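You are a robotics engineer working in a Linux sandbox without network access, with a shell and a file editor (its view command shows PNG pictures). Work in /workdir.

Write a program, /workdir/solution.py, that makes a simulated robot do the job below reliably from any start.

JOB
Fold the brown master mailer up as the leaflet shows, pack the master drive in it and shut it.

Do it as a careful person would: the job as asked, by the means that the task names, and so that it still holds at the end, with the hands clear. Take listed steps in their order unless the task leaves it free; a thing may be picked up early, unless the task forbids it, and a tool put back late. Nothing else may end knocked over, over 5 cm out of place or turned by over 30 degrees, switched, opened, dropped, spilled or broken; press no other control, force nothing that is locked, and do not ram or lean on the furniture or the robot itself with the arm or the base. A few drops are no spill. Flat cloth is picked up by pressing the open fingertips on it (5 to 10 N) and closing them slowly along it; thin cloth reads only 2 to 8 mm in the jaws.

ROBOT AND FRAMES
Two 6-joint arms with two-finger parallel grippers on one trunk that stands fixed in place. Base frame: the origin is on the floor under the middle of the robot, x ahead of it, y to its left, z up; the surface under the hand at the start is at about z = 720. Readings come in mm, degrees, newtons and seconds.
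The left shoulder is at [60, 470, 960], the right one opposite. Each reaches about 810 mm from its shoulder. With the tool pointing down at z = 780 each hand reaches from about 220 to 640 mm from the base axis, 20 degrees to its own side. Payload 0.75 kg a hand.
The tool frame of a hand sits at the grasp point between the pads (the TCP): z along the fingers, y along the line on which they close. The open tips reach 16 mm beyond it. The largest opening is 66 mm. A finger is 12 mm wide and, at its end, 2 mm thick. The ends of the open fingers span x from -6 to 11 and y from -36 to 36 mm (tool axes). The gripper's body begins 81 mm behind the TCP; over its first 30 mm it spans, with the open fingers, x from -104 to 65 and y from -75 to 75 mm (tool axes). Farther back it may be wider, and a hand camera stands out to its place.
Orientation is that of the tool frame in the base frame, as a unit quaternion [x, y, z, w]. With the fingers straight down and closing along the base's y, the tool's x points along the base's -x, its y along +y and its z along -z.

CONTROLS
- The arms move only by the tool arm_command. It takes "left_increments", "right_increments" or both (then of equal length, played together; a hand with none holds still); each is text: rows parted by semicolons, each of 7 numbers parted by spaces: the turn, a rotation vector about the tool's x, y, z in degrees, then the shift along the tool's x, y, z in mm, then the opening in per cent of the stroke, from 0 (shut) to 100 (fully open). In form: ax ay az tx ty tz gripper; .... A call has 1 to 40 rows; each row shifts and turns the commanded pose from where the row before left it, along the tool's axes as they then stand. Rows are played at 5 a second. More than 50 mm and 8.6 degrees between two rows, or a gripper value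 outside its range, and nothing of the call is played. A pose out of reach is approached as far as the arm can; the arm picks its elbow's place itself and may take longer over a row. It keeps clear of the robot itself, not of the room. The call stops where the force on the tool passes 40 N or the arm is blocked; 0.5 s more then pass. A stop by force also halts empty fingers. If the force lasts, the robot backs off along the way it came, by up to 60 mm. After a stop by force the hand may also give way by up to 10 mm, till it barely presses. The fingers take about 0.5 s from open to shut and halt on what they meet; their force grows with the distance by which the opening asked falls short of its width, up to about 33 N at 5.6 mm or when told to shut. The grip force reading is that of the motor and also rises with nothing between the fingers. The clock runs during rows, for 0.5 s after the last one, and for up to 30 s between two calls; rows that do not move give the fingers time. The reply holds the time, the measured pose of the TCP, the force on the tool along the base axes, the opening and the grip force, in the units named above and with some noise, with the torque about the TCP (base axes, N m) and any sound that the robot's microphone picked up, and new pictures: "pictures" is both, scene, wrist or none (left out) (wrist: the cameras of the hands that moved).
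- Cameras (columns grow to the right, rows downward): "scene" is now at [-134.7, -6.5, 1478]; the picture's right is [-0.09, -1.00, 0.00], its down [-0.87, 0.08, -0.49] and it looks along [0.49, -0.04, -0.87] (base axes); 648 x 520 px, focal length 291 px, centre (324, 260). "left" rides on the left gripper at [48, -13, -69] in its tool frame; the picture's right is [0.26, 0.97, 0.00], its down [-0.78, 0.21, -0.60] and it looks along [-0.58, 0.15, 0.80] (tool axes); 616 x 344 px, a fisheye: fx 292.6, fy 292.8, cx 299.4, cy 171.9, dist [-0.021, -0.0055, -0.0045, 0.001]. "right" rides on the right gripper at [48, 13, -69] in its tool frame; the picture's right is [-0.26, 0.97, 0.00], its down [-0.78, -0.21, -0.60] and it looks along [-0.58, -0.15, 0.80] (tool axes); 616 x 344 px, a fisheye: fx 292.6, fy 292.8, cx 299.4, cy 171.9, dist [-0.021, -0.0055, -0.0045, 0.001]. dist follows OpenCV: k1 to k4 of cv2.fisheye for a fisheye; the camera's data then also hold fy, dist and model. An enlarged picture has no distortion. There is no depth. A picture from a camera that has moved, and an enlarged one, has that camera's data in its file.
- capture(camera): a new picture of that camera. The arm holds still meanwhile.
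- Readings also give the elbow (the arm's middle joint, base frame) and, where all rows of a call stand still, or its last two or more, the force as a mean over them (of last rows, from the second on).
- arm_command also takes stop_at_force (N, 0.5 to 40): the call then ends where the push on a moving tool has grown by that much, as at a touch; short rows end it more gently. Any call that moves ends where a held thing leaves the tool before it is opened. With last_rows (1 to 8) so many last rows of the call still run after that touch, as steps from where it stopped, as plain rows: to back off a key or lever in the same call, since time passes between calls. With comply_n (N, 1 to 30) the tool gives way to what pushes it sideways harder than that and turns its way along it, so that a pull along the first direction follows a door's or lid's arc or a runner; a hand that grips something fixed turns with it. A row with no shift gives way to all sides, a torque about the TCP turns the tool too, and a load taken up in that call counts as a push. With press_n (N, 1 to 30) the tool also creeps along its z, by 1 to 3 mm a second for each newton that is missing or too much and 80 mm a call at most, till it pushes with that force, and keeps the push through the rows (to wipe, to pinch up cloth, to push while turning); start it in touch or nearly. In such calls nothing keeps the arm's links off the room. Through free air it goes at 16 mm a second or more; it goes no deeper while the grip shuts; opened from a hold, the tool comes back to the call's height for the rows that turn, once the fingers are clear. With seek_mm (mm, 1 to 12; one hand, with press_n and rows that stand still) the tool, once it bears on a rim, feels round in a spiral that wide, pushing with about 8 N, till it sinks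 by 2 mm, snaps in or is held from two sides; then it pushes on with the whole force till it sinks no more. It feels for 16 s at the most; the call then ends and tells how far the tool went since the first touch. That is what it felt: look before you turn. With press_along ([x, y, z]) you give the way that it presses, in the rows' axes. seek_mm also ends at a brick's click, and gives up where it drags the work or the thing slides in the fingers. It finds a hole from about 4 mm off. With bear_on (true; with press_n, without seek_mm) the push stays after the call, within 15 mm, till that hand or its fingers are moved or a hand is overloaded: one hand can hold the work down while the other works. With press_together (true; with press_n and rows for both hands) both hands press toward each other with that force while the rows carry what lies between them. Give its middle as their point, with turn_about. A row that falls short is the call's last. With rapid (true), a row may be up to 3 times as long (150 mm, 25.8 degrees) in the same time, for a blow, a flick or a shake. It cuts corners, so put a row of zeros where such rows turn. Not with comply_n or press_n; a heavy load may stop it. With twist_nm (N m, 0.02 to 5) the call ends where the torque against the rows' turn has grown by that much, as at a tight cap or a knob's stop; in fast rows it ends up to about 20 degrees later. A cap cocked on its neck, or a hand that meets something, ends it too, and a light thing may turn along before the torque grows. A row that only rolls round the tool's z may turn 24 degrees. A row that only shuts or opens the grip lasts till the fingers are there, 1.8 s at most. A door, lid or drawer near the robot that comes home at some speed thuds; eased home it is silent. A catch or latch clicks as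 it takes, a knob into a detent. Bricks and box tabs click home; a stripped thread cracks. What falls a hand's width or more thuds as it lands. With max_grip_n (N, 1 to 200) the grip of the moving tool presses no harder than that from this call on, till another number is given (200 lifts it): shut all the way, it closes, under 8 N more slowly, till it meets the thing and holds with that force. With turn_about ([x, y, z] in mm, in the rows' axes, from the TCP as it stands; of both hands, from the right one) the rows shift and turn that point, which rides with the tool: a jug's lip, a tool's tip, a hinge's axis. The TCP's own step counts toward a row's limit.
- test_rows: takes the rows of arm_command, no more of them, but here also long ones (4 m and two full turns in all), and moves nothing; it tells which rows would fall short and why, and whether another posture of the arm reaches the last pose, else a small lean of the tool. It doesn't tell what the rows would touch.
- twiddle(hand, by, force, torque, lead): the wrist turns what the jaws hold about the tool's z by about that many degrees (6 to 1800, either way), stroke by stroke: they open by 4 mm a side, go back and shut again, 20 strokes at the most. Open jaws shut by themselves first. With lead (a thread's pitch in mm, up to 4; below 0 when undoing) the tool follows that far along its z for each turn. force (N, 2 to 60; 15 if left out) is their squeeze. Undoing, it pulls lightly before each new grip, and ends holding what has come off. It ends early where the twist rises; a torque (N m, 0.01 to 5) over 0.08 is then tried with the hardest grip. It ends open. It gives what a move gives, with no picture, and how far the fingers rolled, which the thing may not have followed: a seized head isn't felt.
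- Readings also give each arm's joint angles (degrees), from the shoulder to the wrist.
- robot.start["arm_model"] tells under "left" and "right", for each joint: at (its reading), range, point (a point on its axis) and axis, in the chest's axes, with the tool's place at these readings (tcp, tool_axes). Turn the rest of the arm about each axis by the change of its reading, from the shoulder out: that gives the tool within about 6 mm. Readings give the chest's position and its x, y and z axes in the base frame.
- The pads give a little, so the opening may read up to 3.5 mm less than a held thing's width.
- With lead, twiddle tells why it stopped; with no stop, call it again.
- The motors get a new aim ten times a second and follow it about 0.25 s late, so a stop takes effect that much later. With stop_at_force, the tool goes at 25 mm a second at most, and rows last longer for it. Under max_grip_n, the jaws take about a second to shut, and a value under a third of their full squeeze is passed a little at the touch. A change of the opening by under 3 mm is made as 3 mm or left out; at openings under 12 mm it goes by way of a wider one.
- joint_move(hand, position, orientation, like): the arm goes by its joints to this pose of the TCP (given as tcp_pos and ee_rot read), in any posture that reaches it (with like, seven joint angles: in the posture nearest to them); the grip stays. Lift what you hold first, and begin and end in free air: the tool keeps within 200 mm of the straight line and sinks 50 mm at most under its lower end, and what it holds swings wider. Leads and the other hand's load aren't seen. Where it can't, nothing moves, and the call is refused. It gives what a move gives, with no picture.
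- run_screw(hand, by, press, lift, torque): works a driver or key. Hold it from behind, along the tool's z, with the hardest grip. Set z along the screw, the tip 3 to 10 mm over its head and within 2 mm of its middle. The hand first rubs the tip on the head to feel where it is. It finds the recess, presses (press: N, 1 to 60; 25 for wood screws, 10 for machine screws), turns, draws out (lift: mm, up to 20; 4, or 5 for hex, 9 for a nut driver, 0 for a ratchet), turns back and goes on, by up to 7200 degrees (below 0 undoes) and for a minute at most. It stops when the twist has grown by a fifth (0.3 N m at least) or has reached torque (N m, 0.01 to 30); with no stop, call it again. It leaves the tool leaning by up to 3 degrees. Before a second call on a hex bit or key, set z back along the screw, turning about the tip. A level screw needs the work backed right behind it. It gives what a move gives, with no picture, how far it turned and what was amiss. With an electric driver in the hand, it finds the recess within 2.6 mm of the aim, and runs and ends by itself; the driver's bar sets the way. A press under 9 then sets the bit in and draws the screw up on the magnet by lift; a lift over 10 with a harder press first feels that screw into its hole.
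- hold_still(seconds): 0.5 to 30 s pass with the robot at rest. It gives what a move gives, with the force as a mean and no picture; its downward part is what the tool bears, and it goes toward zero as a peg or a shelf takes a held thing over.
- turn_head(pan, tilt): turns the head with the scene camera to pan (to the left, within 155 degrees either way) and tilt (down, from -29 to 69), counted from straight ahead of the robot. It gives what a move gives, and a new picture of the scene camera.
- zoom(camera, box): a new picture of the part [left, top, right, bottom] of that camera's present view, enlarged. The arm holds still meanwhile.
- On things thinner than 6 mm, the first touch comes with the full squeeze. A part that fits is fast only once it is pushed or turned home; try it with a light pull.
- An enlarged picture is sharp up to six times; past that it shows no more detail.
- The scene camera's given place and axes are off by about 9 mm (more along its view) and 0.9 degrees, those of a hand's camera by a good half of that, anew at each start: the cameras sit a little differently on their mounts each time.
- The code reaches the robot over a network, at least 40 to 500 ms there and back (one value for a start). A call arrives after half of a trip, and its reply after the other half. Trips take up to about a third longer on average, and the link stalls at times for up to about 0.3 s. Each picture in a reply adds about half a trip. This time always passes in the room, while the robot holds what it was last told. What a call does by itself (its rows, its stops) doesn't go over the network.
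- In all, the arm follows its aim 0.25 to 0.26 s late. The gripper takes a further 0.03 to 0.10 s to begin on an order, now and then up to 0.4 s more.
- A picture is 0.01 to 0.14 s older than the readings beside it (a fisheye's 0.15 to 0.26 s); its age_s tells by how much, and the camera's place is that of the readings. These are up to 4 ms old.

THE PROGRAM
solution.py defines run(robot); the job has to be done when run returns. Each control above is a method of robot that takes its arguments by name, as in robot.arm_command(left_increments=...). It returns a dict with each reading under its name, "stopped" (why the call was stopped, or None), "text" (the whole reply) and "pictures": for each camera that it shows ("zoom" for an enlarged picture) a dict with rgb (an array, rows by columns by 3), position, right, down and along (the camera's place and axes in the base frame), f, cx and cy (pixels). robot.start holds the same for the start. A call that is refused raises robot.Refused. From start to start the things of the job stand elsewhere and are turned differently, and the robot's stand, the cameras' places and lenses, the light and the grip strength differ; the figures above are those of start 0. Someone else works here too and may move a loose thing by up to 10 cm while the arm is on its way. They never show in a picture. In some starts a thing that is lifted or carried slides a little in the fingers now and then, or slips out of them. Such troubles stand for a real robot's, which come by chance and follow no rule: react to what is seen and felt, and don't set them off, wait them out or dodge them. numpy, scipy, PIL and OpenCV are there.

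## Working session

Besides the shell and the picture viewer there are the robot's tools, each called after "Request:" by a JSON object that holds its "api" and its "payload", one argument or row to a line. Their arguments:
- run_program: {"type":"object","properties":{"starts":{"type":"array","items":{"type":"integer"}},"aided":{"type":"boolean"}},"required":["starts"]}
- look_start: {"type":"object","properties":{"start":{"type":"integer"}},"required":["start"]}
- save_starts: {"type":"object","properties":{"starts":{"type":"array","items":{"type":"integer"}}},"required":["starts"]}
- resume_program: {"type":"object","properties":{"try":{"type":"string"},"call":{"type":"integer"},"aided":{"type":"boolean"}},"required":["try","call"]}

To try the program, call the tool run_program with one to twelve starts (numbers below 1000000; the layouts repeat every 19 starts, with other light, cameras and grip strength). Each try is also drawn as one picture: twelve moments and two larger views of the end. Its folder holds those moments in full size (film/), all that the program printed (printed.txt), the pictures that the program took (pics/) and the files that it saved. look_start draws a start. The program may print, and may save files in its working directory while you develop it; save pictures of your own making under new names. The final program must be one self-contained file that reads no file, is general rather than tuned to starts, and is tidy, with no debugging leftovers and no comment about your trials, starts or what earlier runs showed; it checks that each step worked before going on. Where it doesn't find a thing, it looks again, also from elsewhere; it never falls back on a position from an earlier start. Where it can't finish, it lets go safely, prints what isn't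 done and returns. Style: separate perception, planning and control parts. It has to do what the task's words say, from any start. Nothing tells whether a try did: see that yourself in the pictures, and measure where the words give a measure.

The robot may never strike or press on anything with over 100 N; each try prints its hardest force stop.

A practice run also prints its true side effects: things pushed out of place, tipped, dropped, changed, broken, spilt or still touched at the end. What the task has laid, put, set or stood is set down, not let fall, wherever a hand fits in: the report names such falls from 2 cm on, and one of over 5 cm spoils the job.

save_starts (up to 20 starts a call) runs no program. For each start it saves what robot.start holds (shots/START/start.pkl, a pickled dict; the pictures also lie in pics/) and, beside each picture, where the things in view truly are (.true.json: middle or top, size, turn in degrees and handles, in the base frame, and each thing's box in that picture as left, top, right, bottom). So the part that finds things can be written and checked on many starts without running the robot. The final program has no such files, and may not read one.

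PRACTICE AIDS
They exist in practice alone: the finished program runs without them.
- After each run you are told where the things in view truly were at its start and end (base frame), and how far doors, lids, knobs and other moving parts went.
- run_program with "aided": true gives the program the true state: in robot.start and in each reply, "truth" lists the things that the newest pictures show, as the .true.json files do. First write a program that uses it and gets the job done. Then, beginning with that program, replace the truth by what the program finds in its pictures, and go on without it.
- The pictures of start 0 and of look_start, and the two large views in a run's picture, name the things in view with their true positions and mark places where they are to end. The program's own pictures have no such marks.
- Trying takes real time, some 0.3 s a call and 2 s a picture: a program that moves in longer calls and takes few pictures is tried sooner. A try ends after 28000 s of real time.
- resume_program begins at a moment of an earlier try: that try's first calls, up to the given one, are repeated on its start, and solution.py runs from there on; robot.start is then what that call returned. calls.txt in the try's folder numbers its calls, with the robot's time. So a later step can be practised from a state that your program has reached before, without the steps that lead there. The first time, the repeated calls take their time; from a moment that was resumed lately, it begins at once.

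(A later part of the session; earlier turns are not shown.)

Request:
{"api": "run_program", "payload": {
  "starts": [20,24,28,34,36,40],
  "aided": true
}}

```text
start 20: the program ran to its end; ended at 643 s after 261 calls; force stops 0; side effects: none; picture: runs/040_start20/film.png
truly, at the start (base frame, mm): brown master mailer middle [373.0, 127.0, 721.0], turned -123.0 degrees; master drive middle [246.0, -168.0, 730.0], turned 122.0 degrees; brown master mailer inside top [376.0, 124.0, 723.0], turned -123.0 degrees; brown master mailer left front ear middle [364.0, 263.0, 721.0], turned to -0.0 degrees (shut 90.0, open 0.0); brown master mailer left outer wall middle [435.0, 223.0, 721.0], turned to -0.0 degrees (shut 90.0, open 0.0); brown master mailer left wall top middle [451.0, 248.0, 721.0], turned to 0.0 degrees (shut 90.0, open 0.0); brown master mailer front wall middle [303.0, 171.0, 721.0], turned to 0.0 degrees (shut 90.0, open 0.0); brown master mailer left inner wall middle [467.0, 273.0, 721.0], turned to 0.0 degrees (shut 90.0, open 0.0); brown master mailer right back ear middle [382.0, -10.0, 721.0], turned to 0.0 degrees (shut 90.0, open 0.0); brown master mailer right inner wall middle [279.0, -20.0, 721.0], turned to 0.0 degrees (shut 90.0, open 0.0); brown master mailer right wall top middle [295.0, 5.0, 721.0], turned to 0.0 degrees (shut 90.0, open 0.0); brown master mailer right outer wall middle [311.0, 30.0, 721.0], turned to -0.0 degrees (shut 90.0, open 0.0); brown master mailer right lid wing middle [460.0, -44.0, 721.0], turned to 0.0 degrees (shut 90.0, open 0.0); brown master mailer left back ear middle [501.0, 175.0, 721.0], turned to 0.0 degrees (shut 90.0, open 0.0); brown master mailer back wall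 middle [443.0, 82.0, 721.0], turned to -0.0 degrees (shut 90.0, open 0.0); brown master mailer right front ear middle [245.0, 79.0, 721.0], turned to -0.0 degrees (shut 90.0, open 0.0)
truly, at the end (base frame, mm): brown master mailer middle [373.0, 171.0, 721.0], turned -98.0 degrees; master drive middle [361.0, 30.0, 730.0], turned 90.0 degrees; brown master mailer inside top [377.0, 170.0, 723.0], turned -98.0 degrees; brown master mailer left wall top middle [384.0, 255.0, 775.0], turned to 80.0 degrees (shut 90.0, open 0.0); brown master mailer left lid wing middle [464.0, 233.0, 828.0], turned to 98.5 degrees (shut 90.0, open 0.0); microphone grille middle [270.0, -345.0, 753.0], turned -90.0 degrees; brown master mailer left front ear middle [353.0, 260.0, 747.0], turned to 89.5 degrees (shut 90.0, open 0.0); brown master mailer left outer wall middle [385.0, 259.0, 748.0], turned to 89.5 degrees (shut 90.0, open 0.0); brown master mailer left inner wall middle [384.0, 252.0, 750.0], turned to 99.1 degrees (shut 90.0, open 0.0); microphone capsule middle [360.0, -345.0, 745.0], turned -90.0 degrees; brown master mailer left back ear middle [416.0, 251.0, 747.0], turned to 89.5 degrees (shut 90.0, open 0.0); microphone sleeve middle [450.0, -345.0, 768.0], turned -90.0 degrees; brown master mailer tuck flap middle [494.0, 154.0, 875.0], turned to 68.3 degrees (shut 90.0, open 0.0); brown master mailer front wall middle [317.0, 179.0, 748.0], turned to 90.2 degrees (shut 90.0, open 0.0); brown master mailer lid middle [467.0, 158.0, 814.0], turned to -42.6 degrees (shut 90.0, open 0.0); brown master mailer back wall middle [429.0, 163.0, 748.0], turned to 89.3 degrees (shut 90.0, open 0.0)
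truly, parts that move: brown master mailer left front ear turns from 90 (shut) to 0 (open) degrees: -0 at the start, -17.5 to 172 on the way, 89.5 at the end; brown master mailer left outer wall turns from 90 (shut) to 0 (open) degrees: -0 at the start, -0 to 90.5 on the way, 89.5 at the end; brown master mailer left wall top turns from 90 (shut) to 0 (open) degrees: 0 at the start, 0 to 97.8 on the way, 80 at the end; brown master mailer front wall turns from 90 (shut) to 0 (open) degrees: 0 at the start, -0.6 to 144.3 on the way, 90.2 at the end; brown master mailer left inner wall turns from 90 (shut) to 0 (open) degrees: 0 at the start, 0 to 100.7 on the way, 99.1 at the end; brown master mailer right back ear turns from 90 (shut) to 0 (open) degrees: 0 at the start, -12.9 to 162.8 on the way, 89.5 at the end; brown master mailer right inner wall turns from 90 (shut) to 0 (open) degrees: 0 at the start, -4.4 to 110.8 on the way, 99.8 at the end; brown master mailer right wall top turns from 90 (shut) to 0 (open) degrees: 0 at the start, -6.3 to 88.6 on the way, 79.3 at the end
packing the drive: the drive has moved
shutting the lid: the right hand cannot reach [511. 127. 886.]
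shutting the lid: the right hand cannot reach [510. 127. 887.]
shutting the lid: the right hand cannot reach [509. 127. 887.]
Not done: shutting the lid

start 24: the program ran to its end; ended at 616 s after 236 calls; force stops 0; side effects: none; picture: runs/040_start24/film.png
truly, at the start (base frame, mm): brown master mailer middle [351.0, -4.0, 721.0], turned -66.0 degrees; master drive middle [391.0, -248.0, 730.0], turned 13.0 degrees; brown master mailer inside top [355.0, -2.0, 723.0], turned -66.0 degrees; brown master mailer left outer wall middle [305.0, 102.0, 721.0], turned to -0.0 degrees (shut 90.0, open 0.0); brown master mailer back wall middle [427.0, 30.0, 721.0], turned to -0.0 degrees (shut 90.0, open 0.0); brown master mailer left back ear middle [382.0, 130.0, 721.0], turned to 0.0 degrees (shut 90.0, open 0.0); brown master mailer left wall top middle [293.0, 129.0, 721.0], turned to 0.0 degrees (shut 90.0, open 0.0); brown master mailer front wall middle [276.0, -37.0, 721.0], turned to 0.0 degrees (shut 90.0, open 0.0); brown master mailer left front ear middle [232.0, 64.0, 721.0], turned to -0.0 degrees (shut 90.0, open 0.0); brown master mailer left inner wall middle [281.0, 156.0, 721.0], turned to 0.0 degrees (shut 90.0, open 0.0); brown master mailer right front ear middle [321.0, -137.0, 721.0], turned to -0.0 degrees (shut 90.0, open 0.0); brown master mailer lid middle [502.0, 63.0, 721.0], turned to -0.0 degrees (shut 90.0, open 0.0); brown master mailer right inner wall middle [421.0, -163.0, 721.0], turned to 0.0 degrees (shut 90.0, open 0.0); brown master mailer left lid wing middle [464.0, 151.0, 721.0], turned to 0.0 degrees (shut 90.0, open 0.0); brown master mailer right wall top middle [410.0, -136.0, 721.0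], turned to 0.0 degrees (shut 90.0, open 0.0); brown master mailer right outer wall middle [398.0, -109.0, 721.0], turned to -0.0 degrees (shut 90.0, open 0.0)
truly, at the end (base frame, mm): brown master mailer middle [362.0, 29.0, 721.0], turned -86.0 degrees; master drive middle [365.0, 24.0, 733.0], turned 94.0 degrees; brown master mailer inside top [366.0, 29.0, 723.0], turned -86.0 degrees; brown master mailer right wall top middle [368.0, -56.0, 775.0], turned to 80.4 degrees (shut 90.0, open 0.0); brown master mailer left wall top middle [357.0, 114.0, 775.0], turned to 81.0 degrees (shut 90.0, open 0.0); brown master mailer left back ear middle [388.0, 116.0, 746.0], turned to 89.5 degrees (shut 90.0, open 0.0); brown master mailer left outer wall middle [356.0, 117.0, 748.0], turned to 89.5 degrees (shut 90.0, open 0.0); brown master mailer right front ear middle [336.0, -58.0, 747.0], turned to 89.5 degrees (shut 90.0, open 0.0); brown master mailer left inner wall middle [357.0, 110.0, 750.0], turned to 98.1 degrees (shut 90.0, open 0.0); brown master mailer left lid wing middle [358.0, 102.0, 753.0], turned to 99.5 degrees (shut 90.0, open 0.0); brown master mailer right outer wall middle [368.0, -60.0, 748.0], turned to 89.5 degrees (shut 90.0, open 0.0); brown master mailer right inner wall middle [368.0, -53.0, 750.0], turned to 98.7 degrees (shut 90.0, open 0.0); brown master mailer right lid wing middle [367.0, -45.0, 753.0], turned to 99.2 degrees (shut 90.0, open 0.0); brown master mailer right back ear middle [399.0, -54.0, 746.0], turned to 89.5 degrees (shut 90.0, open 0.0); brown master mailer left front ear middle [325.0, 111.0, 747.0], turned to 89.5 degrees (shut 90.0, open 0.0); brown master mailer back wall middle [418.0, 32.0, 748.0],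 turned to 91.2 degrees (shut 90.0, open 0.0)
truly, parts that move: brown master mailer left outer wall turns from 90 (shut) to 0 (open) degrees: -0 at the start, -0.1 to 90.5 on the way, 89.5 at the end; brown master mailer back wall turns from 90 (shut) to 0 (open) degrees: -0 at the start, -0.1 to 92.4 on the way, 91.2 at the end; brown master mailer left back ear turns from 90 (shut) to 0 (open) degrees: 0 at the start, -32.6 to 164.7 on the way, 89.5 at the end; brown master mailer left wall top turns from 90 (shut) to 0 (open) degrees: 0 at the start, 0 to 97.4 on the way, 81 at the end; brown master mailer front wall turns from 90 (shut) to 0 (open) degrees: 0 at the start, -0.1 to 147.4 on the way, 89.2 at the end; brown master mailer left front ear turns from 90 (shut) to 0 (open) degrees: -0 at the start, -25.9 to 155.3 on the way, 89.5 at the end; brown master mailer left inner wall turns from 90 (shut) to 0 (open) degrees: 0 at the start, 0 to 104.2 on the way, 98.1 at the end; brown master mailer right front ear turns from 90 (shut) to 0 (open) degrees: -0 at the start, -25.9 to 172 on the way, 89.5 at the end
The mailer is folded, packed and shut.

start 28: the program ran to its end; ended at 619 s after 247 calls; force stops 0; side effects: none; picture: runs/040_start28/film.png
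truly, at the start (base frame, mm): brown master mailer middle [283.0, 114.0, 721.0], turned -130.0 degrees; master drive middle [472.0, -147.0, 730.0], turned -13.0 degrees; brown master mailer inside top [286.0, 111.0, 723.0], turned -130.0 degrees; red scrap tray middle [360.0, -635.0, 731.0], turned -90.0 degrees; valve holder middle [240.0, -615.0, 728.0], turned -90.0 degrees; valve microphone chassis middle [330.0, -485.0, 796.0], turned -90.0 degrees; brown master mailer left outer wall middle [357.0, 202.0, 721.0], turned to -0.0 degrees (shut 90.0, open 0.0); brown master mailer left wall top middle [376.0, 225.0, 721.0], turned to 0.0 degrees (shut 90.0, open 0.0); brown master mailer left inner wall middle [394.0, 248.0, 721.0], turned to 0.0 degrees (shut 90.0, open 0.0); microphone leaflet middle [639.0, -485.0, 853.0], turned -90.0 degrees; brown master mailer left back ear middle [416.0, 146.0, 721.0], turned to 0.0 degrees (shut 90.0, open 0.0); brown master mailer left front ear middle [290.0, 250.0, 721.0], turned to -0.0 degrees (shut 90.0, open 0.0); brown master mailer back wall middle [347.0, 61.0, 721.0], turned to -0.0 degrees (shut 90.0, open 0.0); brown master mailer front wall middle [220.0, 167.0, 721.0], turned to 0.0 degrees (shut 90.0, open 0.0); brown master mailer left lid wing middle [472.0, 82.0, 721.0], turned to 0.0 degrees (shut 90.0, open 0.0); brown master mailer lid middle [410.0, 9.0, 721.0], turned to -0.0 degrees (shut 90.0, open 0.0)
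truly, at the end (base frame, mm): brown master mailer middle [362.0, 33.0, 721.0], turned -89.0 degrees; master drive middle [494.0, -167.0, 730.0], turned -90.0 degrees; brown master mailer inside top [366.0, 33.0, 723.0], turned -89.0 degrees; microphone sleeve middle [400.0, -345.0, 768.0], turned -90.0 degrees; microphone grille middle [220.0, -345.0, 753.0], turned -90.0 degrees; microphone capsule middle [310.0, -345.0, 745.0], turned -90.0 degrees; brown master mailer right wall top middle [363.0, -53.0, 775.0], turned to 85.9 degrees (shut 90.0, open 0.0); brown master mailer right lid wing middle [444.0, -39.0, 828.0], turned to 102.2 degrees (shut 90.0, open 0.0); brown master mailer left wall top middle [360.0, 118.0, 775.0], turned to 77.4 degrees (shut 90.0, open 0.0); brown master mailer left lid wing middle [442.0, 107.0, 828.0], turned to 102.1 degrees (shut 90.0, open 0.0); brown master mailer right front ear middle [332.0, -53.0, 747.0], turned to 89.5 degrees (shut 90.0, open 0.0); brown master mailer right outer wall middle [363.0, -56.0, 748.0], turned to 89.5 degrees (shut 90.0, open 0.0); brown master mailer left outer wall middle [360.0, 121.0, 748.0], turned to 89.6 degrees (shut 90.0, open 0.0); brown master mailer left front ear middle [329.0, 117.0, 747.0], turned to 89.5 degrees (shut 90.0, open 0.0); brown master mailer right inner wall middle [363.0, -49.0, 749.0], turned to 93.3 degrees (shut 90.0, open 0.0); brown master mailer left inner wall middle [360.0, 114.0, 750.0], turned to 101.6 degrees (shut 90.0, open 0.0)
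truly, parts that move: brown master mailer left outer wall turns from 90 (shut) to 0 (open) degrees: -0 at the start, -0 to 90.5 on the way, 89.6 at the end; brown master mailer left wall top turns from 90 (shut) to 0 (open) degrees: 0 at the start, 0 to 91.3 on the way, 77.4 at the end; brown master mailer left inner wall turns from 90 (shut) to 0 (open) degrees: 0 at the start, 0 to 111.1 on the way, 101.6 at the end; brown master mailer left back ear turns from 90 (shut) to 0 (open) degrees: 0 at the start, -43.6 to 160.3 on the way, 89.5 at the end; brown master mailer left front ear turns from 90 (shut) to 0 (open) degrees: -0 at the start, -16.2 to 163.5 on the way, 89.5 at the end; brown master mailer back wall turns from 90 (shut) to 0 (open) degrees: -0 at the start, -0.1 to 92.4 on the way, 89.6 at the end; brown master mailer front wall turns from 90 (shut) to 0 (open) degrees: 0 at the start, -1 to 143.8 on the way, 90.2 at the end; brown master mailer left lid wing turns from 90 (shut) to 0 (open) degrees: 0 at the start, -35 to 172 on the way, 102.1 at the end
folding the right wing: the wing does not stay folded
folding the tuck flap: the right hand cannot reach [456.   1. 945.]
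folding the tuck flap: the right hand cannot reach [456.  -0. 945.]
folding the tuck flap: the tuck flap does not stay folded
Not done: folding the tuck flap, packing the drive, shutting the lid

start 34: the program ran to its end; ended at 186 s after 99 calls; force stops 0; side effects: none; picture: runs/040_start34/film.png
truly, at the start (base frame, mm): brown master mailer middle [290.0, 245.0, 721.0], turned -53.0 degrees; master drive middle [440.0, 25.0, 730.0], turned 52.0 degrees; brown master mailer inside top [293.0, 247.0, 723.0], turned -53.0 degrees; brown master mailer right front ear middle [290.0, 108.0, 721.0], turned to -0.0 degrees (shut 90.0, open 0.0); brown master mailer right inner wall middle [394.0, 105.0, 721.0], turned to 0.0 degrees (shut 90.0, open 0.0); brown master mailer right wall top middle [377.0, 128.0, 721.0], turned to 0.0 degrees (shut 90.0, open 0.0); brown master mailer right outer wall middle [359.0, 152.0, 721.0], turned to -0.0 degrees (shut 90.0, open 0.0); brown master mailer left lid wing middle [366.0, 421.0, 721.0], turned to 0.0 degrees (shut 90.0, open 0.0); brown master mailer front wall middle [224.0, 195.0, 721.0], turned to 0.0 degrees (shut 90.0, open 0.0); brown master mailer left back ear middle [290.0, 381.0, 721.0], turned to 0.0 degrees (shut 90.0, open 0.0); brown master mailer lid middle [422.0, 343.0, 721.0], turned to -0.0 degrees (shut 90.0, open 0.0); brown master mailer back wall middle [357.0, 294.0, 721.0], turned to -0.0 degrees (shut 90.0, open 0.0); brown master mailer right back ear middle [421.0, 206.0, 721.0], turned to 0.0 degrees (shut 90.0, open 0.0); brown master mailer left outer wall middle [222.0, 337.0, 721.0], turned to -0.0 degrees (shut 90.0, open 0.0); brown master mailer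 left wall top middle [204.0, 361.0, 721.0], turned to 0.0 degrees (shut 90.0, open 0.0); brown master mailer left inner wall middle [186.0, 384.0, 721.0], turned to 0.0 degrees (shut 90.0, open 0.0)
truly, at the end (base frame, mm): brown master mailer middle [309.0, 125.0, 722.0], turned -89.0 degrees; master drive middle [496.0, -97.0, 730.0], turned 90.0 degrees; brown master mailer inside top [313.0, 125.0, 723.0], turned -89.0 degrees; microphone sleeve middle [400.0, -245.0, 768.0], turned -90.0 degrees; microphone grille middle [220.0, -245.0, 753.0], turned -90.0 degrees; microphone capsule middle [310.0, -245.0, 745.0], turned -90.0 degrees; brown master mailer left inner wall middle [305.0, 299.0, 722.0], turned to -0.0 degrees (shut 90.0, open 0.0); brown master mailer left wall top middle [306.0, 270.0, 722.0], turned to 0.8 degrees (shut 90.0, open 0.0); valve microphone chassis middle [330.0, -385.0, 796.0], turned -90.0 degrees; brown master mailer left outer wall middle [307.0, 240.0, 722.0], turned to 0.0 degrees (shut 90.0, open 0.0); brown master mailer left back ear middle [388.0, 236.0, 722.0], turned to 0.0 degrees (shut 90.0, open 0.0); brown master mailer left front ear middle [225.0, 232.0, 722.0], turned to 0.1 degrees (shut 90.0, open 0.0); brown master mailer left lid wing middle [473.0, 225.0, 722.0], turned to 0.1 degrees (shut 90.0, open 0.0); brown master mailer right inner wall middle [314.0, -49.0, 722.0], turned to -0.0 degrees (shut 90.0, open 0.0); brown master mailer back wall middle [392.0, 127.0, 722.0], turned to 0.0 degrees (shut 90.0, open 0.0); brown master mailer front wall middle [227.0, 123.0, 722.0], turned to 0.2 degrees (shut 90.0, open 0.0)
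truly, parts that move: brown master mailer right front ear turns from 90 (shut) to 0 (open) degrees: -0 at the start, -0 to -0 on the way, 0 at the end; brown master mailer right inner wall turns from 90 (shut) to 0 (open) degrees: 0 at the start, 0 to 0 on the way, -0 at the end; brown master mailer right wall top turns from 90 (shut) to 0 (open) degrees: 0 at the start, 0 to 0.6 on the way, 0.6 at the end; brown master mailer right outer wall turns from 90 (shut) to 0 (open) degrees: -0 at the start, -0.1 to -0 on the way, -0 at the end; brown master mailer left lid wing turns from 90 (shut) to 0 (open) degrees: 0 at the start, 0 to 0.1 on the way, 0.1 at the end; brown master mailer front wall turns from 90 (shut) to 0 (open) degrees: 0 at the start, 0 to 0.2 on the way, 0.2 at the end; brown master mailer left back ear turns from 90 (shut) to 0 (open) degrees: 0 at the start, -0.1 to 0 on the way, 0 at the end; brown master mailer lid turns from 90 (shut) to 0 (open) degrees: -0 at the start, -0 to -0 on the way, 0 at the end
laying the blank out: the right hand cannot reach [487.  51. 775.]
laying the blank out: the right hand cannot reach [487.  48. 757.]
laying the blank out: the right hand cannot reach [486.  46. 757.]
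Not done: laying the blank out, raising the back wall, raising the front wall, folding the left ears in, folding the right ears in, rolling the right side wall in, rolling the left side wall in, folding the left wing, folding the right wing, folding the tuck flap, packing the drive, shutting the lid

start 36: the program ran to its end; ended at 170 s after 102 calls; force stops 0; side effects: none; picture: runs/040_start36/film.png
truly, at the start (base frame, mm): brown master mailer middle [249.0, 205.0, 721.0], turned -124.0 degrees; master drive middle [384.0, -76.0, 730.0], turned -141.0 degrees; brown master mailer inside top [252.0, 203.0, 723.0], turned -124.0 degrees; brown master mailer right lid wing middle [333.0, 33.0, 721.0], turned to 0.0 degrees (shut 90.0, open 0.0); brown master mailer right back ear middle [256.0, 68.0, 721.0], turned to 0.0 degrees (shut 90.0, open 0.0); brown master mailer lid middle [386.0, 114.0, 721.0], turned to -0.0 degrees (shut 90.0, open 0.0); brown master mailer tuck flap middle [450.0, 70.0, 721.0], turned to -0.0 degrees (shut 90.0, open 0.0); brown master mailer back wall middle [318.0, 159.0, 721.0], turned to -0.0 degrees (shut 90.0, open 0.0); brown master mailer right outer wall middle [185.0, 109.0, 721.0], turned to -0.0 degrees (shut 90.0, open 0.0); brown master mailer right wall top middle [168.0, 85.0, 721.0], turned to 0.0 degrees (shut 90.0, open 0.0); brown master mailer right inner wall middle [152.0, 60.0, 721.0], turned to 0.0 degrees (shut 90.0, open 0.0); brown master mailer left lid wing middle [440.0, 193.0, 721.0], turned to 0.0 degrees (shut 90.0, open 0.0); brown master mailer left inner wall middle [346.0, 350.0, 721.0], turned to 0.0 degrees (shut 90.0, open 0.0); brown master mailer left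 wall top middle [329.0, 325.0, 721.0], turned to 0.0 degrees (shut 90.0, open 0.0); brown master mailer left outer wall middle [313.0, 301.0, 721.0], turned to -0.0 degrees (shut 90.0, open 0.0); brown master mailer left front ear middle [242.0, 342.0, 721.0], turned to -0.0 degrees (shut 90.0, open 0.0)
truly, at the end (base frame, mm): brown master mailer middle [308.0, 121.0, 722.0], turned -91.0 degrees; master drive middle [486.0, -101.0, 730.0], turned -90.0 degrees; brown master mailer inside top [312.0, 121.0, 723.0], turned -91.0 degrees; microphone sleeve middle [400.0, -295.0, 768.0], turned -90.0 degrees; microphone grille middle [220.0, -295.0, 753.0], turned -90.0 degrees; microphone capsule middle [310.0, -295.0, 745.0], turned -90.0 degrees; brown master mailer left inner wall middle [311.0, 295.0, 722.0], turned to -0.0 degrees (shut 90.0, open 0.0); brown master mailer left wall top middle [311.0, 266.0, 722.0], turned to 0.9 degrees (shut 90.0, open 0.0); brown master mailer left outer wall middle [310.0, 236.0, 721.0], turned to -0.0 degrees (shut 90.0, open 0.0); brown master mailer left front ear middle [229.0, 232.0, 722.0], turned to 0.1 degrees (shut 90.0, open 0.0); brown master mailer left back ear middle [392.0, 229.0, 722.0], turned to 0.2 degrees (shut 90.0, open 0.0); valve microphone chassis middle [330.0, -435.0, 796.0], turned -90.0 degrees; brown master mailer left lid wing middle [476.0, 214.0, 722.0], turned to 0.2 degrees (shut 90.0, open 0.0); brown master mailer right inner wall middle [305.0, -53.0, 722.0], turned to -0.0 degrees (shut 90.0, open 0.0); brown master mailer front wall middle [225.0, 122.0, 722.0], turned to 0.2 degrees (shut 90.0, open 0.0); brown master mailer back wall middle [391.0, 119.0, 722.0], turned to 0.0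 degrees (shut 90.0, open 0.0)
truly, parts that move: brown master mailer right lid wing turns from 90 (shut) to 0 (open) degrees: 0 at the start, 0 to 0.1 on the way, 0.1 at the end; brown master mailer right back ear turns from 90 (shut) to 0 (open) degrees: 0 at the start, -0.1 to 0 on the way, 0 at the end; brown master mailer lid turns from 90 (shut) to 0 (open) degrees: -0 at the start, -0 to 0.1 on the way, -0 at the end; brown master mailer tuck flap turns from 90 (shut) to 0 (open) degrees: -0 at the start, -0 to -0 on the way, -0 at the end; brown master mailer back wall turns from 90 (shut) to 0 (open) degrees: -0 at the start, -0 to -0 on the way, 0 at the end; brown master mailer right outer wall turns from 90 (shut) to 0 (open) degrees: -0 at the start, -0.1 to -0 on the way, -0 at the end; brown master mailer right wall top turns from 90 (shut) to 0 (open) degrees: 0 at the start, 0 to 0.4 on the way, 0.4 at the end; brown master mailer right inner wall turns from 90 (shut) to 0 (open) degrees: 0 at the start, 0 to 0 on the way, -0 at the end
laying the blank out: the right hand cannot reach [481.  43. 734.]
laying the blank out: the right hand cannot reach [481.  43. 734.]
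laying the blank out: the right hand cannot reach [482.  42. 734.]
Not done: laying the blank out, raising the back wall, raising the front wall, folding the left ears in, folding the right ears in, rolling the right side wall in, rolling the left side wall in, folding the left wing, folding the right wing, folding the tuck flap, packing the drive, shutting the lid

start 40: the program ran to its end; ended at 163 s after 99 calls; force stops 0; side effects: none; picture: runs/040_start40/film.png
truly, at the start (base frame, mm): brown master mailer middle [319.0, 124.0, 721.0], turned -61.0 degrees; master drive middle [305.0, -241.0, 730.0], turned 24.0 degrees; brown master mailer inside top [322.0, 126.0, 723.0], turned -61.0 degrees; brown master mailer right inner wall middle [402.0, -29.0, 721.0], turned to 0.0 degrees (shut 90.0, open 0.0); brown master mailer right wall top middle [388.0, -3.0, 721.0], turned to 0.0 degrees (shut 90.0, open 0.0); brown master mailer right front ear middle [300.0, -11.0, 721.0], turned to -0.0 degrees (shut 90.0, open 0.0); brown master mailer right outer wall middle [374.0, 23.0, 721.0], turned to -0.0 degrees (shut 90.0, open 0.0); brown master mailer left back ear middle [338.0, 260.0, 721.0], turned to 0.0 degrees (shut 90.0, open 0.0); microphone sleeve middle [400.0, -395.0, 768.0], turned -90.0 degrees; brown master mailer left lid wing middle [418.0, 288.0, 721.0], turned to 0.0 degrees (shut 90.0, open 0.0); brown master mailer left outer wall middle [264.0, 225.0, 721.0], turned to -0.0 degrees (shut 90.0, open 0.0); brown master mailer back wall middle [392.0, 164.0, 721.0], turned to -0.0 degrees (shut 90.0, open 0.0); brown master mailer left wall top middle [249.0, 251.0, 721.0], turned to 0.0 degrees (shut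 90.0, open 0.0); brown master mailer left inner wall middle [235.0, 277.0, 721.0], turned to 0.0 degrees (shut 90.0, open 0.0); brown master mailer lid middle [463.0, 203.0, 721.0], turned to -0.0 degrees (shut 90.0, open 0.0); brown master mailer right back ear middle [443.0, 67.0, 721.0], turned to 0.0 degrees (shut 90.0, open 0.0)
truly, at the end (base frame, mm): brown master mailer middle [313.0, 109.0, 722.0], turned -89.0 degrees; master drive middle [497.0, -114.0, 730.0], turned 90.0 degrees; brown master mailer inside top [317.0, 109.0, 723.0], turned -89.0 degrees; brown master mailer left inner wall middle [311.0, 283.0, 722.0], turned to 0.0 degrees (shut 90.0, open 0.0); brown master mailer left wall top middle [311.0, 254.0, 722.0], turned to 0.8 degrees (shut 90.0, open 0.0); microphone sleeve middle [400.0, -395.0, 768.0], turned -90.0 degrees; microphone grille middle [220.0, -395.0, 753.0], turned -90.0 degrees; brown master mailer left outer wall middle [312.0, 224.0, 722.0], turned to -0.0 degrees (shut 90.0, open 0.0); microphone capsule middle [310.0, -395.0, 745.0], turned -90.0 degrees; brown master mailer left back ear middle [393.0, 219.0, 722.0], turned to 0.1 degrees (shut 90.0, open 0.0); brown master mailer left front ear middle [230.0, 218.0, 722.0], turned to 0.1 degrees (shut 90.0, open 0.0); brown master mailer left lid wing middle [477.0, 207.0, 722.0], turned to 0.0 degrees (shut 90.0, open 0.0); brown master mailer right inner wall middle [314.0, -65.0, 722.0], turned to -0.0 degrees (shut 90.0, open 0.0); brown master mailer back wall middle [396.0, 110.0, 722.0], turned to 0.0 degrees (shut 90.0, open 0.0); brown master mailer front wall middle [230.0, 108.0, 722.0], turned to 0.1 degrees (shut 90.0, open 0.0); brown master mailer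 right wall top middle [314.0, -36.0, 722.0], turned to 0.5 degrees (shut 90.0, open 0.0)
truly, parts that move: brown master mailer right inner wall turns from 90 (shut) to 0 (open) degrees: 0 at the start, 0 to 0 on the way, -0 at the end; brown master mailer right wall top turns from 90 (shut) to 0 (open) degrees: 0 at the start, 0 to 0.5 on the way, 0.5 at the end; brown master mailer right front ear turns from 90 (shut) to 0 (open) degrees: -0 at the start, -0 to -0 on the way, 0 at the end; brown master mailer right outer wall turns from 90 (shut) to 0 (open) degrees: -0 at the start, -0.1 to -0 on the way, 0 at the end; brown master mailer left back ear turns from 90 (shut) to 0 (open) degrees: 0 at the start, 0 to 0.1 on the way, 0.1 at the end; brown master mailer left lid wing turns from 90 (shut) to 0 (open) degrees: 0 at the start, 0 to 0 on the way, 0 at the end; brown master mailer left outer wall turns from 90 (shut) to 0 (open) degrees: -0 at the start, -0.1 to -0 on the way, -0 at the end; brown master mailer back wall turns from 90 (shut) to 0 (open) degrees: -0 at the start, -0 to -0 on the way, 0 at the end
laying the blank out: the right hand cannot reach [486.  47. 757.]
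laying the blank out: the right hand cannot reach [486.  46. 757.]
laying the blank out: the right hand cannot reach [486.  45. 757.]
Not done: laying the blank out, raising the back wall, raising the front wall, folding the left ears in, folding the right ears in, rolling the right side wall in, rolling the left side wall in, folding the left wing, folding the right wing, folding the tuck flap, packing the drive, shutting the lid
```

View /workdir/runs/040_start24/film.png

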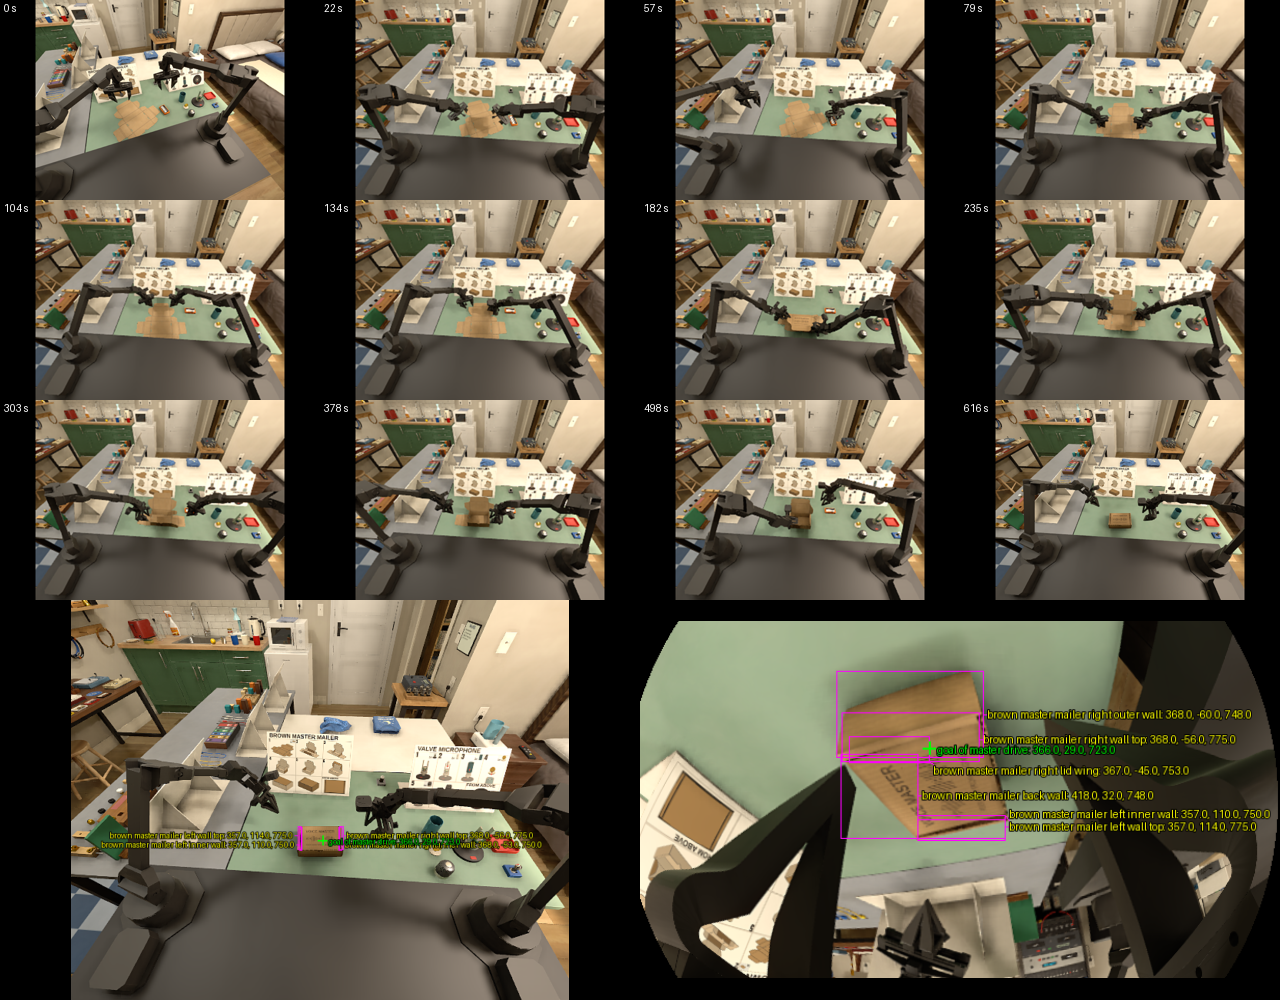

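```bash
cd /workdir; awk '/side_wall/{n++} n>=18' runs/040_start24/out.txt | cut -c1-200
```

```text
165 398 side_wall lbe=89 lfe=89 lo=88 lt=97 li=46 |l -61 -11 33 e -3 0 -6 F -3 0 -3 o46 
166 402 side_wall (373 44 -90) lt=90 li=72 |l -82 -8 32 e 7 -2 -0 F -5 -2 3 o16 
167 405 side_wall (377 41 -91) lo=90 lt=76 li=104 |l -86 -9 33 e 5 2 3 F 4 3 -8 o11 
168 408 side_wall (377 42 -90) lt=80 li=100 |l -87 -9 31 e 4 2 1 F 6 3 -5 o14 heard: click, click
169 411 side_wall |l -86 -8 31 e 104 25 -99 F 1 0 1 o15 left hand out of reach, approached as far as the arm can: row 1 (row 1: the arm can't take that pose from this posture; short by 0.0 mm and 3.0 
170 412 join F=90 
171 416 side_wall B=89 li=98 |l -190 -34 130 e 0 0 -0 F 0 -1 -1 o0 
   see 172 sh 0.94 d(0.9 0.4 -0.1) lo 88/90 lt 81/81 li 90/98 0.3s
173 422 wing |l -154 71 176 e 0 0 1 F 2 2 -0 o66 
174 426 wing lw=2 |l -98 63 121 e -1 -2 -1 F 2 2 -0 o2 
175 434 wing lw=108 |l -71 45 124 e -1 1 -1 F 3 2 1 o2 
176 440 wing lw=58 |l -158 73 176 e 0 1 1 F 2 3 1 o56 
   see 177 sh 1.00 d(0.8 0.6 -0.1) B 94/90 lid -11/-6 lw 58/58 0.3s
178 442 wing |l -120 61 122 e 1 -1 -0 F 1 1 -1 o56 
179 447 wing (379 40 -91) lw=172 |l -61 63 121 e -5 5 -2 F 4 3 -1 o4 
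180 449 hold 
181 454 wing (378 41 -91) lid=-8 lw=100 |l -149 60 148 e -1 -1 -0 F -2 -3 1 o66 
   see 182 sh 0.96 d(1.0 0.6 0.1) lw 100/100 0.3s
183 458 let_go (378 41 -90) |r 89 -71 110 e -1 -3 -2 F 3 -2 1 o36 
184 465 steady |l -142 -38 125 e 2 0 -0 F -4 -1 1 o42 |r 191 -33 129 e -1 -1 -1 F 2 -2 2 o0 
   see 185 sh 0.90 d(0.2 0.3 -0.4)  0.3s
186 470 steady (379 41 -90) |l -84 -3 36 e 1 2 -1 F 3 2 -6 o8 
   see 187 sh 0.95 d(0.1 0.4 -0.6)  0.2s
188 472 slide (362 32 -89) |l -84 -3 36 e 0 1 -1 F 4 1 -2 o8 
189 473 wing (362 31 -89) |l -84 -3 36 e 0 1 -1 F 1 1 -9 o8 
   see 190 sh 0.98 d(0.1 0.4 -0.4)  0.2s
191 480 wing |r 154 70 176 e -1 0 1 F -2 4 -0 o66 
192 483 wing rw=-0 |r 97 65 122 e -3 1 -1 F -4 4 -1 o2 
193 491 wing (361 31 -90) rw=107 |r 69 44 125 e 0 0 -0 F -4 3 1 o2 
194 498 wing rw=58 |r 159 73 175 e -1 1 -0 F -3 3 -0 o56 
   see 195 sh 0.99 d(0.2 0.1 -0.5) rw 59/58 0.2s
196 500 wing |r 120 63 122 e -2 0 -0 F -2 2 -1 o56 
197 505 wing (363 32 -89 t1) lid=-7 rw=172 |r 57 63 122 e 2 2 -0 F -5 3 -1 o5 
198 508 hold 
199 512 wing (363 31 -89) lid=-9 rw=99 |r 147 61 147 e -1 -1 -2 F 2 -4 1 o66 
   see 200 sh 0.99 d(-0.5 0.1 -0.3) rw 102/99 0.3s
201 514 tuck |r 98 79 234 e 1 -1 -3 F -3 5 1 o66 
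202 518 tuck (362 31 -89) |r 14 73 178 e 2 -1 -5 F -5 4 -0 o2 
203 522 tuck (363 31 -89) B=88 lid=-74 tuck=116 |r 13 153 92 e -1 2 3 F 1 -1 -4 o2 
204 527 hold 
205 530 tuck B=89 lid=-44 tuck=67 |r 37 103 198 e -1 -2 -2 F 4 -3 1 o40 
206 532 tuck |r 147 73 220 e 0 -1 -1 F 2 -3 1 o40 
   see 207 sh 0.99 d(-1.5 -2.8 -0.4) B 86/89 lid -43/-44 tuck 72/67 0.2s
208 537 let_go |l -144 -41 126 e 1 -1 1 F -2 -1 1 o36 
209 544 withdraw |l -289 -47 243 e 1 1 3 F 1 0 2 o66 |r 290 -60 239 e 0 -2 -1 F 2 -2 -0 o65 
   see 210 sh 0.99 d(-0.7 2.0 0.0) lid -48/-44 0.2s
   drive 492.8 -233.5 90 ([495.0, -238.0, 730.0], -90.0, 0)
213 549 carry_drive |r 267 125 116 e 0 0 0 F -2 3 -1 o65 
214 551 carry_drive |r 266 124 49 e 0 -1 -2 F 1 -1 -1 o65 
   drive 493.1 -233.9 90 ([495.0, -238.0, 730.0], -90.0, 0)
216 554 carry_drive |r 265 127 5 e -1 2 -1 F -1 1 -4 o49 
217 560 carry_drive |r 2 1 18 e 2 -3 -5 F -2 2 -1 o49 
218 562 carry_drive (364 33 -89) |r 0 2 7 e -1 -1 -2 F -5 4 -6 o49 
219 564 carry_drive (366 32 -88) |r 0 1 72 e -1 0 1 F 1 0 2 o50 
220 567 pack |r 171 -24 128 e 0 0 -2 F 3 -3 2 o0 
   drive 366.3 28.3 -88 ([368.0, 27.0, 733.0], -88.0, 0)
   see 222 sh 0.98 d(-0.7 2.5 0.1) lid -49/-43 0.2s
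223 570 shut |r 133 109 171 e 0 1 1 F -1 3 -0 o0 
224 572 shut |r 0 145 160 e -2 -3 -0 F -4 6 -0 o0 
225 580 shut (364 32 -89) B=91 lid=46 tuck=97 |r 0 -50 103 e 0 -3 1 F 3 -3 -1 o56 
226 584 shut |l -170 74 89 e 2 1 -1 F 1 4 -1 o0 
   see 227 sh 0.98 d(-1.0 2.2 0.3) lid 44/46 tuck 93/96 0.2s
228 588 shut |l 2 81 10 e 3 -2 0 F 3 3 -2 o0 
229 590 shut tuck=94 |l -1 71 4 e 1 0 1 F 4 2 -22 o0 
230 595 shut (369 30 -86) lid=71 tuck=118 |r -1 -49 56 e 2 0 -3 F 0 4 -5 o44 
231 599 shut (362 28 -86) lid=91 tuck=88 |r 1 -2 54 e 5 1 -5 F -7 3 -12 o66 
232 604 hold 
233 605 shut (362 29 -86) |r -4 -1 65 e 0 3 2 F 2 -1 2 o66 
234 609 shut |l -172 81 113 e -1 2 -0 F 0 -5 2 o0 |r 166 -11 148 e 0 -1 -0 F 1 -1 2 o66 
235 615 hold 
   see 236 sh 1.00 d(-1.0 0.4 -0.3) lid 85/91 tuck 90/88 0.3s
## The mailer is folded, packed and shut.
```

```bash
cd /workdir; awk '/ tuck /{n++} n>=1' runs/040_start20/out.txt | cut -c1-170 | head -52; echo; awk '/ wing /{n++} n>=1' runs/040_start28/out.txt | cut -c1-170
```

```text
206 518 tuck |r 92 71 239 e -2 -1 1 F -3 3 1 o66 
207 523 tuck (360 27 -90) lid=-2 |r 6 65 185 e -2 -1 2 F -3 1 0 o2 
208 526 tuck (360 28 -90) lid=-76 tuck=118 |r 6 155 94 e -2 2 5 F 1 -2 -4 o2 
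209 531 hold (360 28 -91) 
210 534 tuck (360 27 -90) lid=-45 tuck=68 |r 32 106 200 e 0 -1 -0 F 5 -4 1 o40 
211 536 tuck |r 142 79 221 e -1 1 1 F 3 -3 2 o40 
   see 212 sh 0.95 d(-1.5 2.9 0.2) lid -48/-45 tuck 72/68 0.3s
213 540 let_go (359 27 -90) |l -149 -41 127 e 2 -1 2 F -3 -1 2 o36 
214 547 withdraw |l -289 -52 244 e 4 0 4 F -1 0 2 o64 |r 287 -47 240 e -1 0 0 F 3 -3 -1 o64 
   see 215 sh 0.98 d(-0.6 2.0 0.3) lid -48/-45 0.3s
   drive 492.7 -151.7 90 ([489.0, -151.0, 730.0], 89.0, 0)
218 552 carry_drive |r 179 135 117 e 1 1 1 F -3 3 0 o64 
219 553 carry_drive |r 177 133 52 e -1 -2 1 F 1 0 -1 o64 
   drive None ([489.0, -211.0, 730.0], 89.0, 0)
## packing the drive: the drive has moved
221 556 free_hands |l -303 -52 291 e 2 -1 3 F -1 0 2 o64 
222 558 free_hands |l -304 -112 350 e 1 -1 2 F 1 -1 2 o64 
223 560 free_hands |r 190 134 98 e 1 -1 -2 F 1 -2 3 o64 
224 563 free_hands |r 188 195 160 e 0 0 -0 F -3 6 1 o64 
225 566 withdraw |l -289 -51 241 e 3 1 1 F 0 -1 -2 o64 |r 286 -48 241 e -1 0 1 F 2 -3 -1 o64 
226 567 withdraw |l -289 -51 241 e 3 0 1 F -1 -1 -1 o64 |r 286 -49 240 e -1 -1 0 F 2 -4 -1 o64 
   see 227 sh 0.98 d(-0.6 2.5 0.4) lid -49/-45 0.3s
   drive 492.9 -242.9 90 ([488.0, -242.0, 730.0], 89.0, 0)
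230 573 carry_drive |r 270 136 117 e 0 1 1 F -2 4 -0 o64 
231 574 carry_drive |r 269 135 52 e -1 0 1 F 1 -1 -1 o64 
   drive 492.8 -242.6 90 ([488.0, -242.0, 730.0], 89.0, 0)
233 577 carry_drive |r 269 136 6 e 0 1 0 F -4 5 -3 o50 
234 583 carry_drive (372 168 -98) lid=-43 |r 143 10 19 e 3 -2 -4 F -5 2 -2 o50 
235 585 carry_drive (373 171 -98) |r 141 12 17 e -2 1 8 F -8 4 -20 o50 
236 587 carry_drive |r 145 14 71 e 1 3 0 F 0 0 2 o50 
237 590 pack |r 315 14 132 e 0 1 2 F 2 -4 2 o0 
   drive 358.8 29.9 -90 ([361.0, 30.0, 730.0], -90.0, 0)
   see 239 sh 0.01 d(115.5 -23.4 16.9) lid -51/-43 0.2s
   see 241 sh 0.82 d(0.0 0.8 0.9) lid -46/-43 0.3s
242 594 shut |r 131 104 175 e -1 -1 2 F -3 2 -1 o0 
## shutting the lid: the right hand cannot reach [511. 127. 886.]
243 596 free_hands |l -148 -85 291 e 4 0 3 F 1 -1 2 o64 
244 598 free_hands |l -208 -85 350 e 4 0 2 F 0 1 2 o64 
245 601 free_hands |r 168 103 206 e -1 0 -1 F 4 -4 1 o0 
246 603 free_hands |r 228 105 267 e -1 0 -0 F 2 -4 1 o0 
247 607 withdraw |l -136 -84 242 e 3 -1 2 F 0 0 -1 o64 |r 435 -2 242 e 0 0 2 F 2 -2 0 o66 
   see 248 sh 0.85 d(-0.1 0.2 0.7)  0.2s
249 612 shut |r 131 102 174 e -1 -1 -0 F -4 3 -1 o0 
## shutting the lid: the right hand cannot reach [510. 127. 887.]
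250 614 free_hands |l -148 -84 290 e 3 0 2 F 0 0 2 o64 
251 616 free_hands |l -207 -86 352 e 5 -1 4 F 0 2 2 o64 
252 618 free_hands |r 169 102 208 e 0 0 0 F 4 -3 2 o0 
253 621 free_hands |r 228 101 268 e 0 -2 -0 F 4 -4 1 o0 
254 625 withdraw |l -134 -84 243 e 5 -1 3 F 0 1 -1 o64 |r 435 -4 241 e -1 -1 1 F 2 -2 -1 o66 
   see 255 sh 0.85 d(-0.1 0.2 0.6)  0.2s
256 630 shut |r 130 100 174 e -2 -3 0 F -3 3 -1 o0 
## shutting the lid: the right hand cannot reach [509. 127. 887.]

170 397 wing (370 50 -87) |l -149 78 174 e -1 -1 0 F 1 4 1 o66 
171 400 wing (369 51 -87) lw=2 |l -92 68 120 e -1 -1 -2 F -1 0 0 o2 
172 409 wing (369 51 -87 t1) lid=-10 lw=107 |l -64 51 125 e -1 1 -0 F 3 1 1 o2 
173 415 wing (368 52 -86) lw=58 |l -151 82 175 e 0 0 0 F 1 4 0 o56 
   see 174 sh 0.84 d(6.5 -0.1 -0.0) lw 55/58 0.3s
175 417 wing |l -116 70 121 e -1 0 -0 F 0 -1 -1 o56 
176 425 wing (374 47 -89) lid=-8 lw=172 |l -61 67 120 e -6 5 -1 F 4 2 1 o5 
177 428 hold 
178 432 wing (373 48 -89) lid=-10 lw=102 |l -149 62 147 e -3 -3 -0 F -2 -3 1 o66 
   see 179 sh 0.87 d(6.4 0.3 -0.2) lw 100/102 0.3s
180 435 let_go (372 49 -88) |r 97 -65 113 e 1 -1 1 F 3 -2 1 o36 
181 442 steady |l -137 -37 126 e 1 0 1 F -3 -1 2 o41 |r 198 -33 130 e 1 -1 -0 F 1 -2 3 o0 
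   see 182 sh 0.90 d(6.7 0.6 -0.5)  0.2s
183 447 steady (373 48 -88) |l -80 -4 39 e 0 0 2 F 1 1 -6 o8 
   see 184 sh 0.86 d(6.6 0.5 -0.5)  0.3s
185 448 slide (362 36 -89) |l -80 -4 38 e 0 0 1 F 3 1 -3 o8 
186 450 wing (361 36 -89) |l -79 -4 38 e 1 0 1 F 0 -3 -9 o8 
   see 187 sh 0.88 d(6.2 0.8 -0.5)  0.2s
188 455 wing |r 163 77 174 e 1 1 -1 F -2 5 -0 o66 
189 459 wing (360 35 -90) rw=-1 |r 106 70 122 e 2 -1 0 F -3 2 -0 o2 
190 467 wing (360 35 -89) rw=106 |r 78 51 125 e 2 2 -0 F -6 3 -0 o2 
191 473 wing (360 35 -90) rw=57 |r 166 80 172 e 1 1 -2 F -2 5 1 o56 
   see 192 sh 0.86 d(5.0 0.5 -0.6) rw 57/57 0.2s
193 474 wing (361 35 -89) |r 126 67 124 e -2 0 2 F -1 1 -1 o56 
194 479 wing (362 36 -89 t1) rw=172 |r 66 71 120 e 5 4 -2 F -4 4 -1 o5 
195 481 hold 
196 485 wing (362 35 -89) lid=-12 rw=79 |r 153 70 148 e 0 0 -0 F 3 -4 1 o66 
   see 197 sh 0.91 d(5.1 0.3 -0.5) rw 79/79 0.2s
## folding the right wing: the wing does not stay folded
198 488 free_hands |l -82 -35 78 e 0 -1 1 F -2 -1 3 o32 
199 490 free_hands |l -141 -35 138 e 1 -1 1 F -2 -1 2 o32 
200 493 free_hands |r 178 78 190 e 1 1 -1 F 1 1 3 o66 
201 495 free_hands |r 238 77 251 e 2 1 -0 F 0 0 3 o66 
202 499 withdraw |l -285 -46 243 e 1 0 3 F -1 0 2 o64 |r 296 -56 240 e 2 2 -0 F 1 -3 0 o66 
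203 504 steady |l -140 -42 127 e 1 -3 2 F -1 0 -1 o39 |r 196 -31 129 e 2 1 -1 F 0 -1 -1 o0 
   see 204 sh 0.87 d(5.8 0.7 -0.4)  0.3s
205 508 steady (362 32 -89) |l -80 -3 38 e 2 0 1 F 0 0 -8 o8 
   see 206 sh 0.85 d(5.4 0.8 -0.5)  0.2s
207 510 slide (359 35 -89) |l -80 -3 38 e 2 -2 1 F -4 -1 3 o8 
208 511 wing (359 36 -90) |l -80 -3 38 e 1 -1 1 F -4 -1 -2 o8 
   see 209 sh 0.86 d(5.2 0.9 -0.4)  0.3s
210 516 wing (359 37 -89) |r 162 83 172 e 1 1 -1 F -2 4 1 o66 
211 518 wing |r 129 71 119 e 0 -1 -3 F -1 2 -1 o56 
212 522 wing (360 38 -89) rw=172 |r 63 72 120 e 2 2 -2 F -3 1 -1 o5 
213 525 hold 
214 529 wing rw=102 |r 156 77 147 e 1 1 -1 F 3 -5 1 o66 
   see 215 sh 0.86 d(5.0 0.6 -0.5) rw 95/102 0.2s
216 531 tuck |r 104 97 234 e 1 0 -0 F -4 5 1 o66 
## folding the tuck flap: the right hand cannot reach [456.   1. 945.]
217 534 free_hands (359 39 -89) |l -78 -33 77 e 1 -1 -0 F -3 -1 3 o32 
218 536 free_hands (359 39 -90) |l -140 -33 138 e -2 -2 1 F -3 -1 1 o32 
219 539 free_hands |r 123 107 279 e -1 -1 1 F -4 7 3 o66 
220 541 free_hands |r 185 109 341 e 0 1 3 F 1 -4 -0 o66 
221 545 withdraw |l -279 -48 246 e 2 -1 6 F -1 0 2 o64 |r 303 -49 242 e 4 2 2 F 2 -3 -1 o66 
222 549 steady |l -138 -42 126 e 2 -3 1 F 0 0 -1 o39 |r 198 -28 129 e 3 1 -1 F -1 0 -1 o0 
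   see 223 sh 0.89 d(5.6 0.9 -0.4)  0.3s
224 554 steady (361 37 -89) |l -80 -6 39 e 2 -2 2 F 2 0 -7 o8 
   see 225 sh 0.86 d(5.1 1.1 -0.4)  0.2s
226 559 tuck lt=79 li=102 |r 104 98 233 e 1 1 -1 F -4 5 2 o66 
## folding the tuck flap: the right hand cannot reach [456.  -0. 945.]
227 562 free_hands |l -82 -38 77 e 0 -3 0 F -3 -1 3 o32 
228 564 free_hands |l -141 -37 137 e 1 -2 0 F -4 -1 2 o32 
229 566 free_hands |r 124 108 278 e 1 1 -1 F -4 7 3 o66 
230 569 free_hands |r 185 108 340 e 1 2 1 F 0 1 2 o66 
231 573 withdraw |l -282 -49 245 e 2 -2 5 F 0 0 2 o64 |r 298 -52 240 e 2 3 0 F 2 -4 -0 o66 
232 577 steady |l -141 -40 126 e -1 0 1 F 2 1 -1 o42 |r 197 -27 128 e 2 2 -2 F 0 0 -2 o0 
   see 233 sh 0.89 d(5.7 0.7 -0.3)  0.2s
234 582 steady (362 33 -89) |l -80 -4 39 e 3 0 2 F -1 0 -9 o8 
   see 235 sh 0.86 d(5.1 0.8 -0.3)  0.3s
236 587 tuck |r 104 95 234 e 1 1 -0 F -4 4 2 o66 
237 591 tuck |r 19 86 176 e 1 3 -5 F -4 5 -0 o2 
238 595 tuck lid=-72 tuck=114 |r 21 158 96 e 3 7 7 F 3 -2 -4 o2 
239 599 hold lid=-74 tuck=115 
240 603 tuck lid=-42 tuck=66 |r 44 106 200 e 1 0 -0 F 4 -4 0 o40 
241 604 tuck |r 153 78 220 e 0 3 -0 F 2 -4 -0 o40 
   see 242 sh 0.67 d(5.6 1.9 -0.7) lid -41/-42 tuck 42/66 0.3s
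## folding the tuck flap: the tuck flap does not stay folded
243 608 free_hands |l -84 -35 80 e 0 -1 3 F -3 -1 3 o32 
244 610 free_hands |l -145 -35 138 e -1 -1 1 F -3 -1 2 o32 
245 612 free_hands |r 175 57 263 e 2 0 0 F 2 -4 0 o64 
246 615 free_hands |r 234 57 326 e 0 1 3 F 0 1 2 o64 
247 619 withdraw |l -286 -46 243 e 2 0 3 F 0 0 2 o64 |r 293 -55 242 e 1 1 2 F 1 -2 -1 o64 
## Not done: folding the tuck flap, packing the drive, shutting the lid
```

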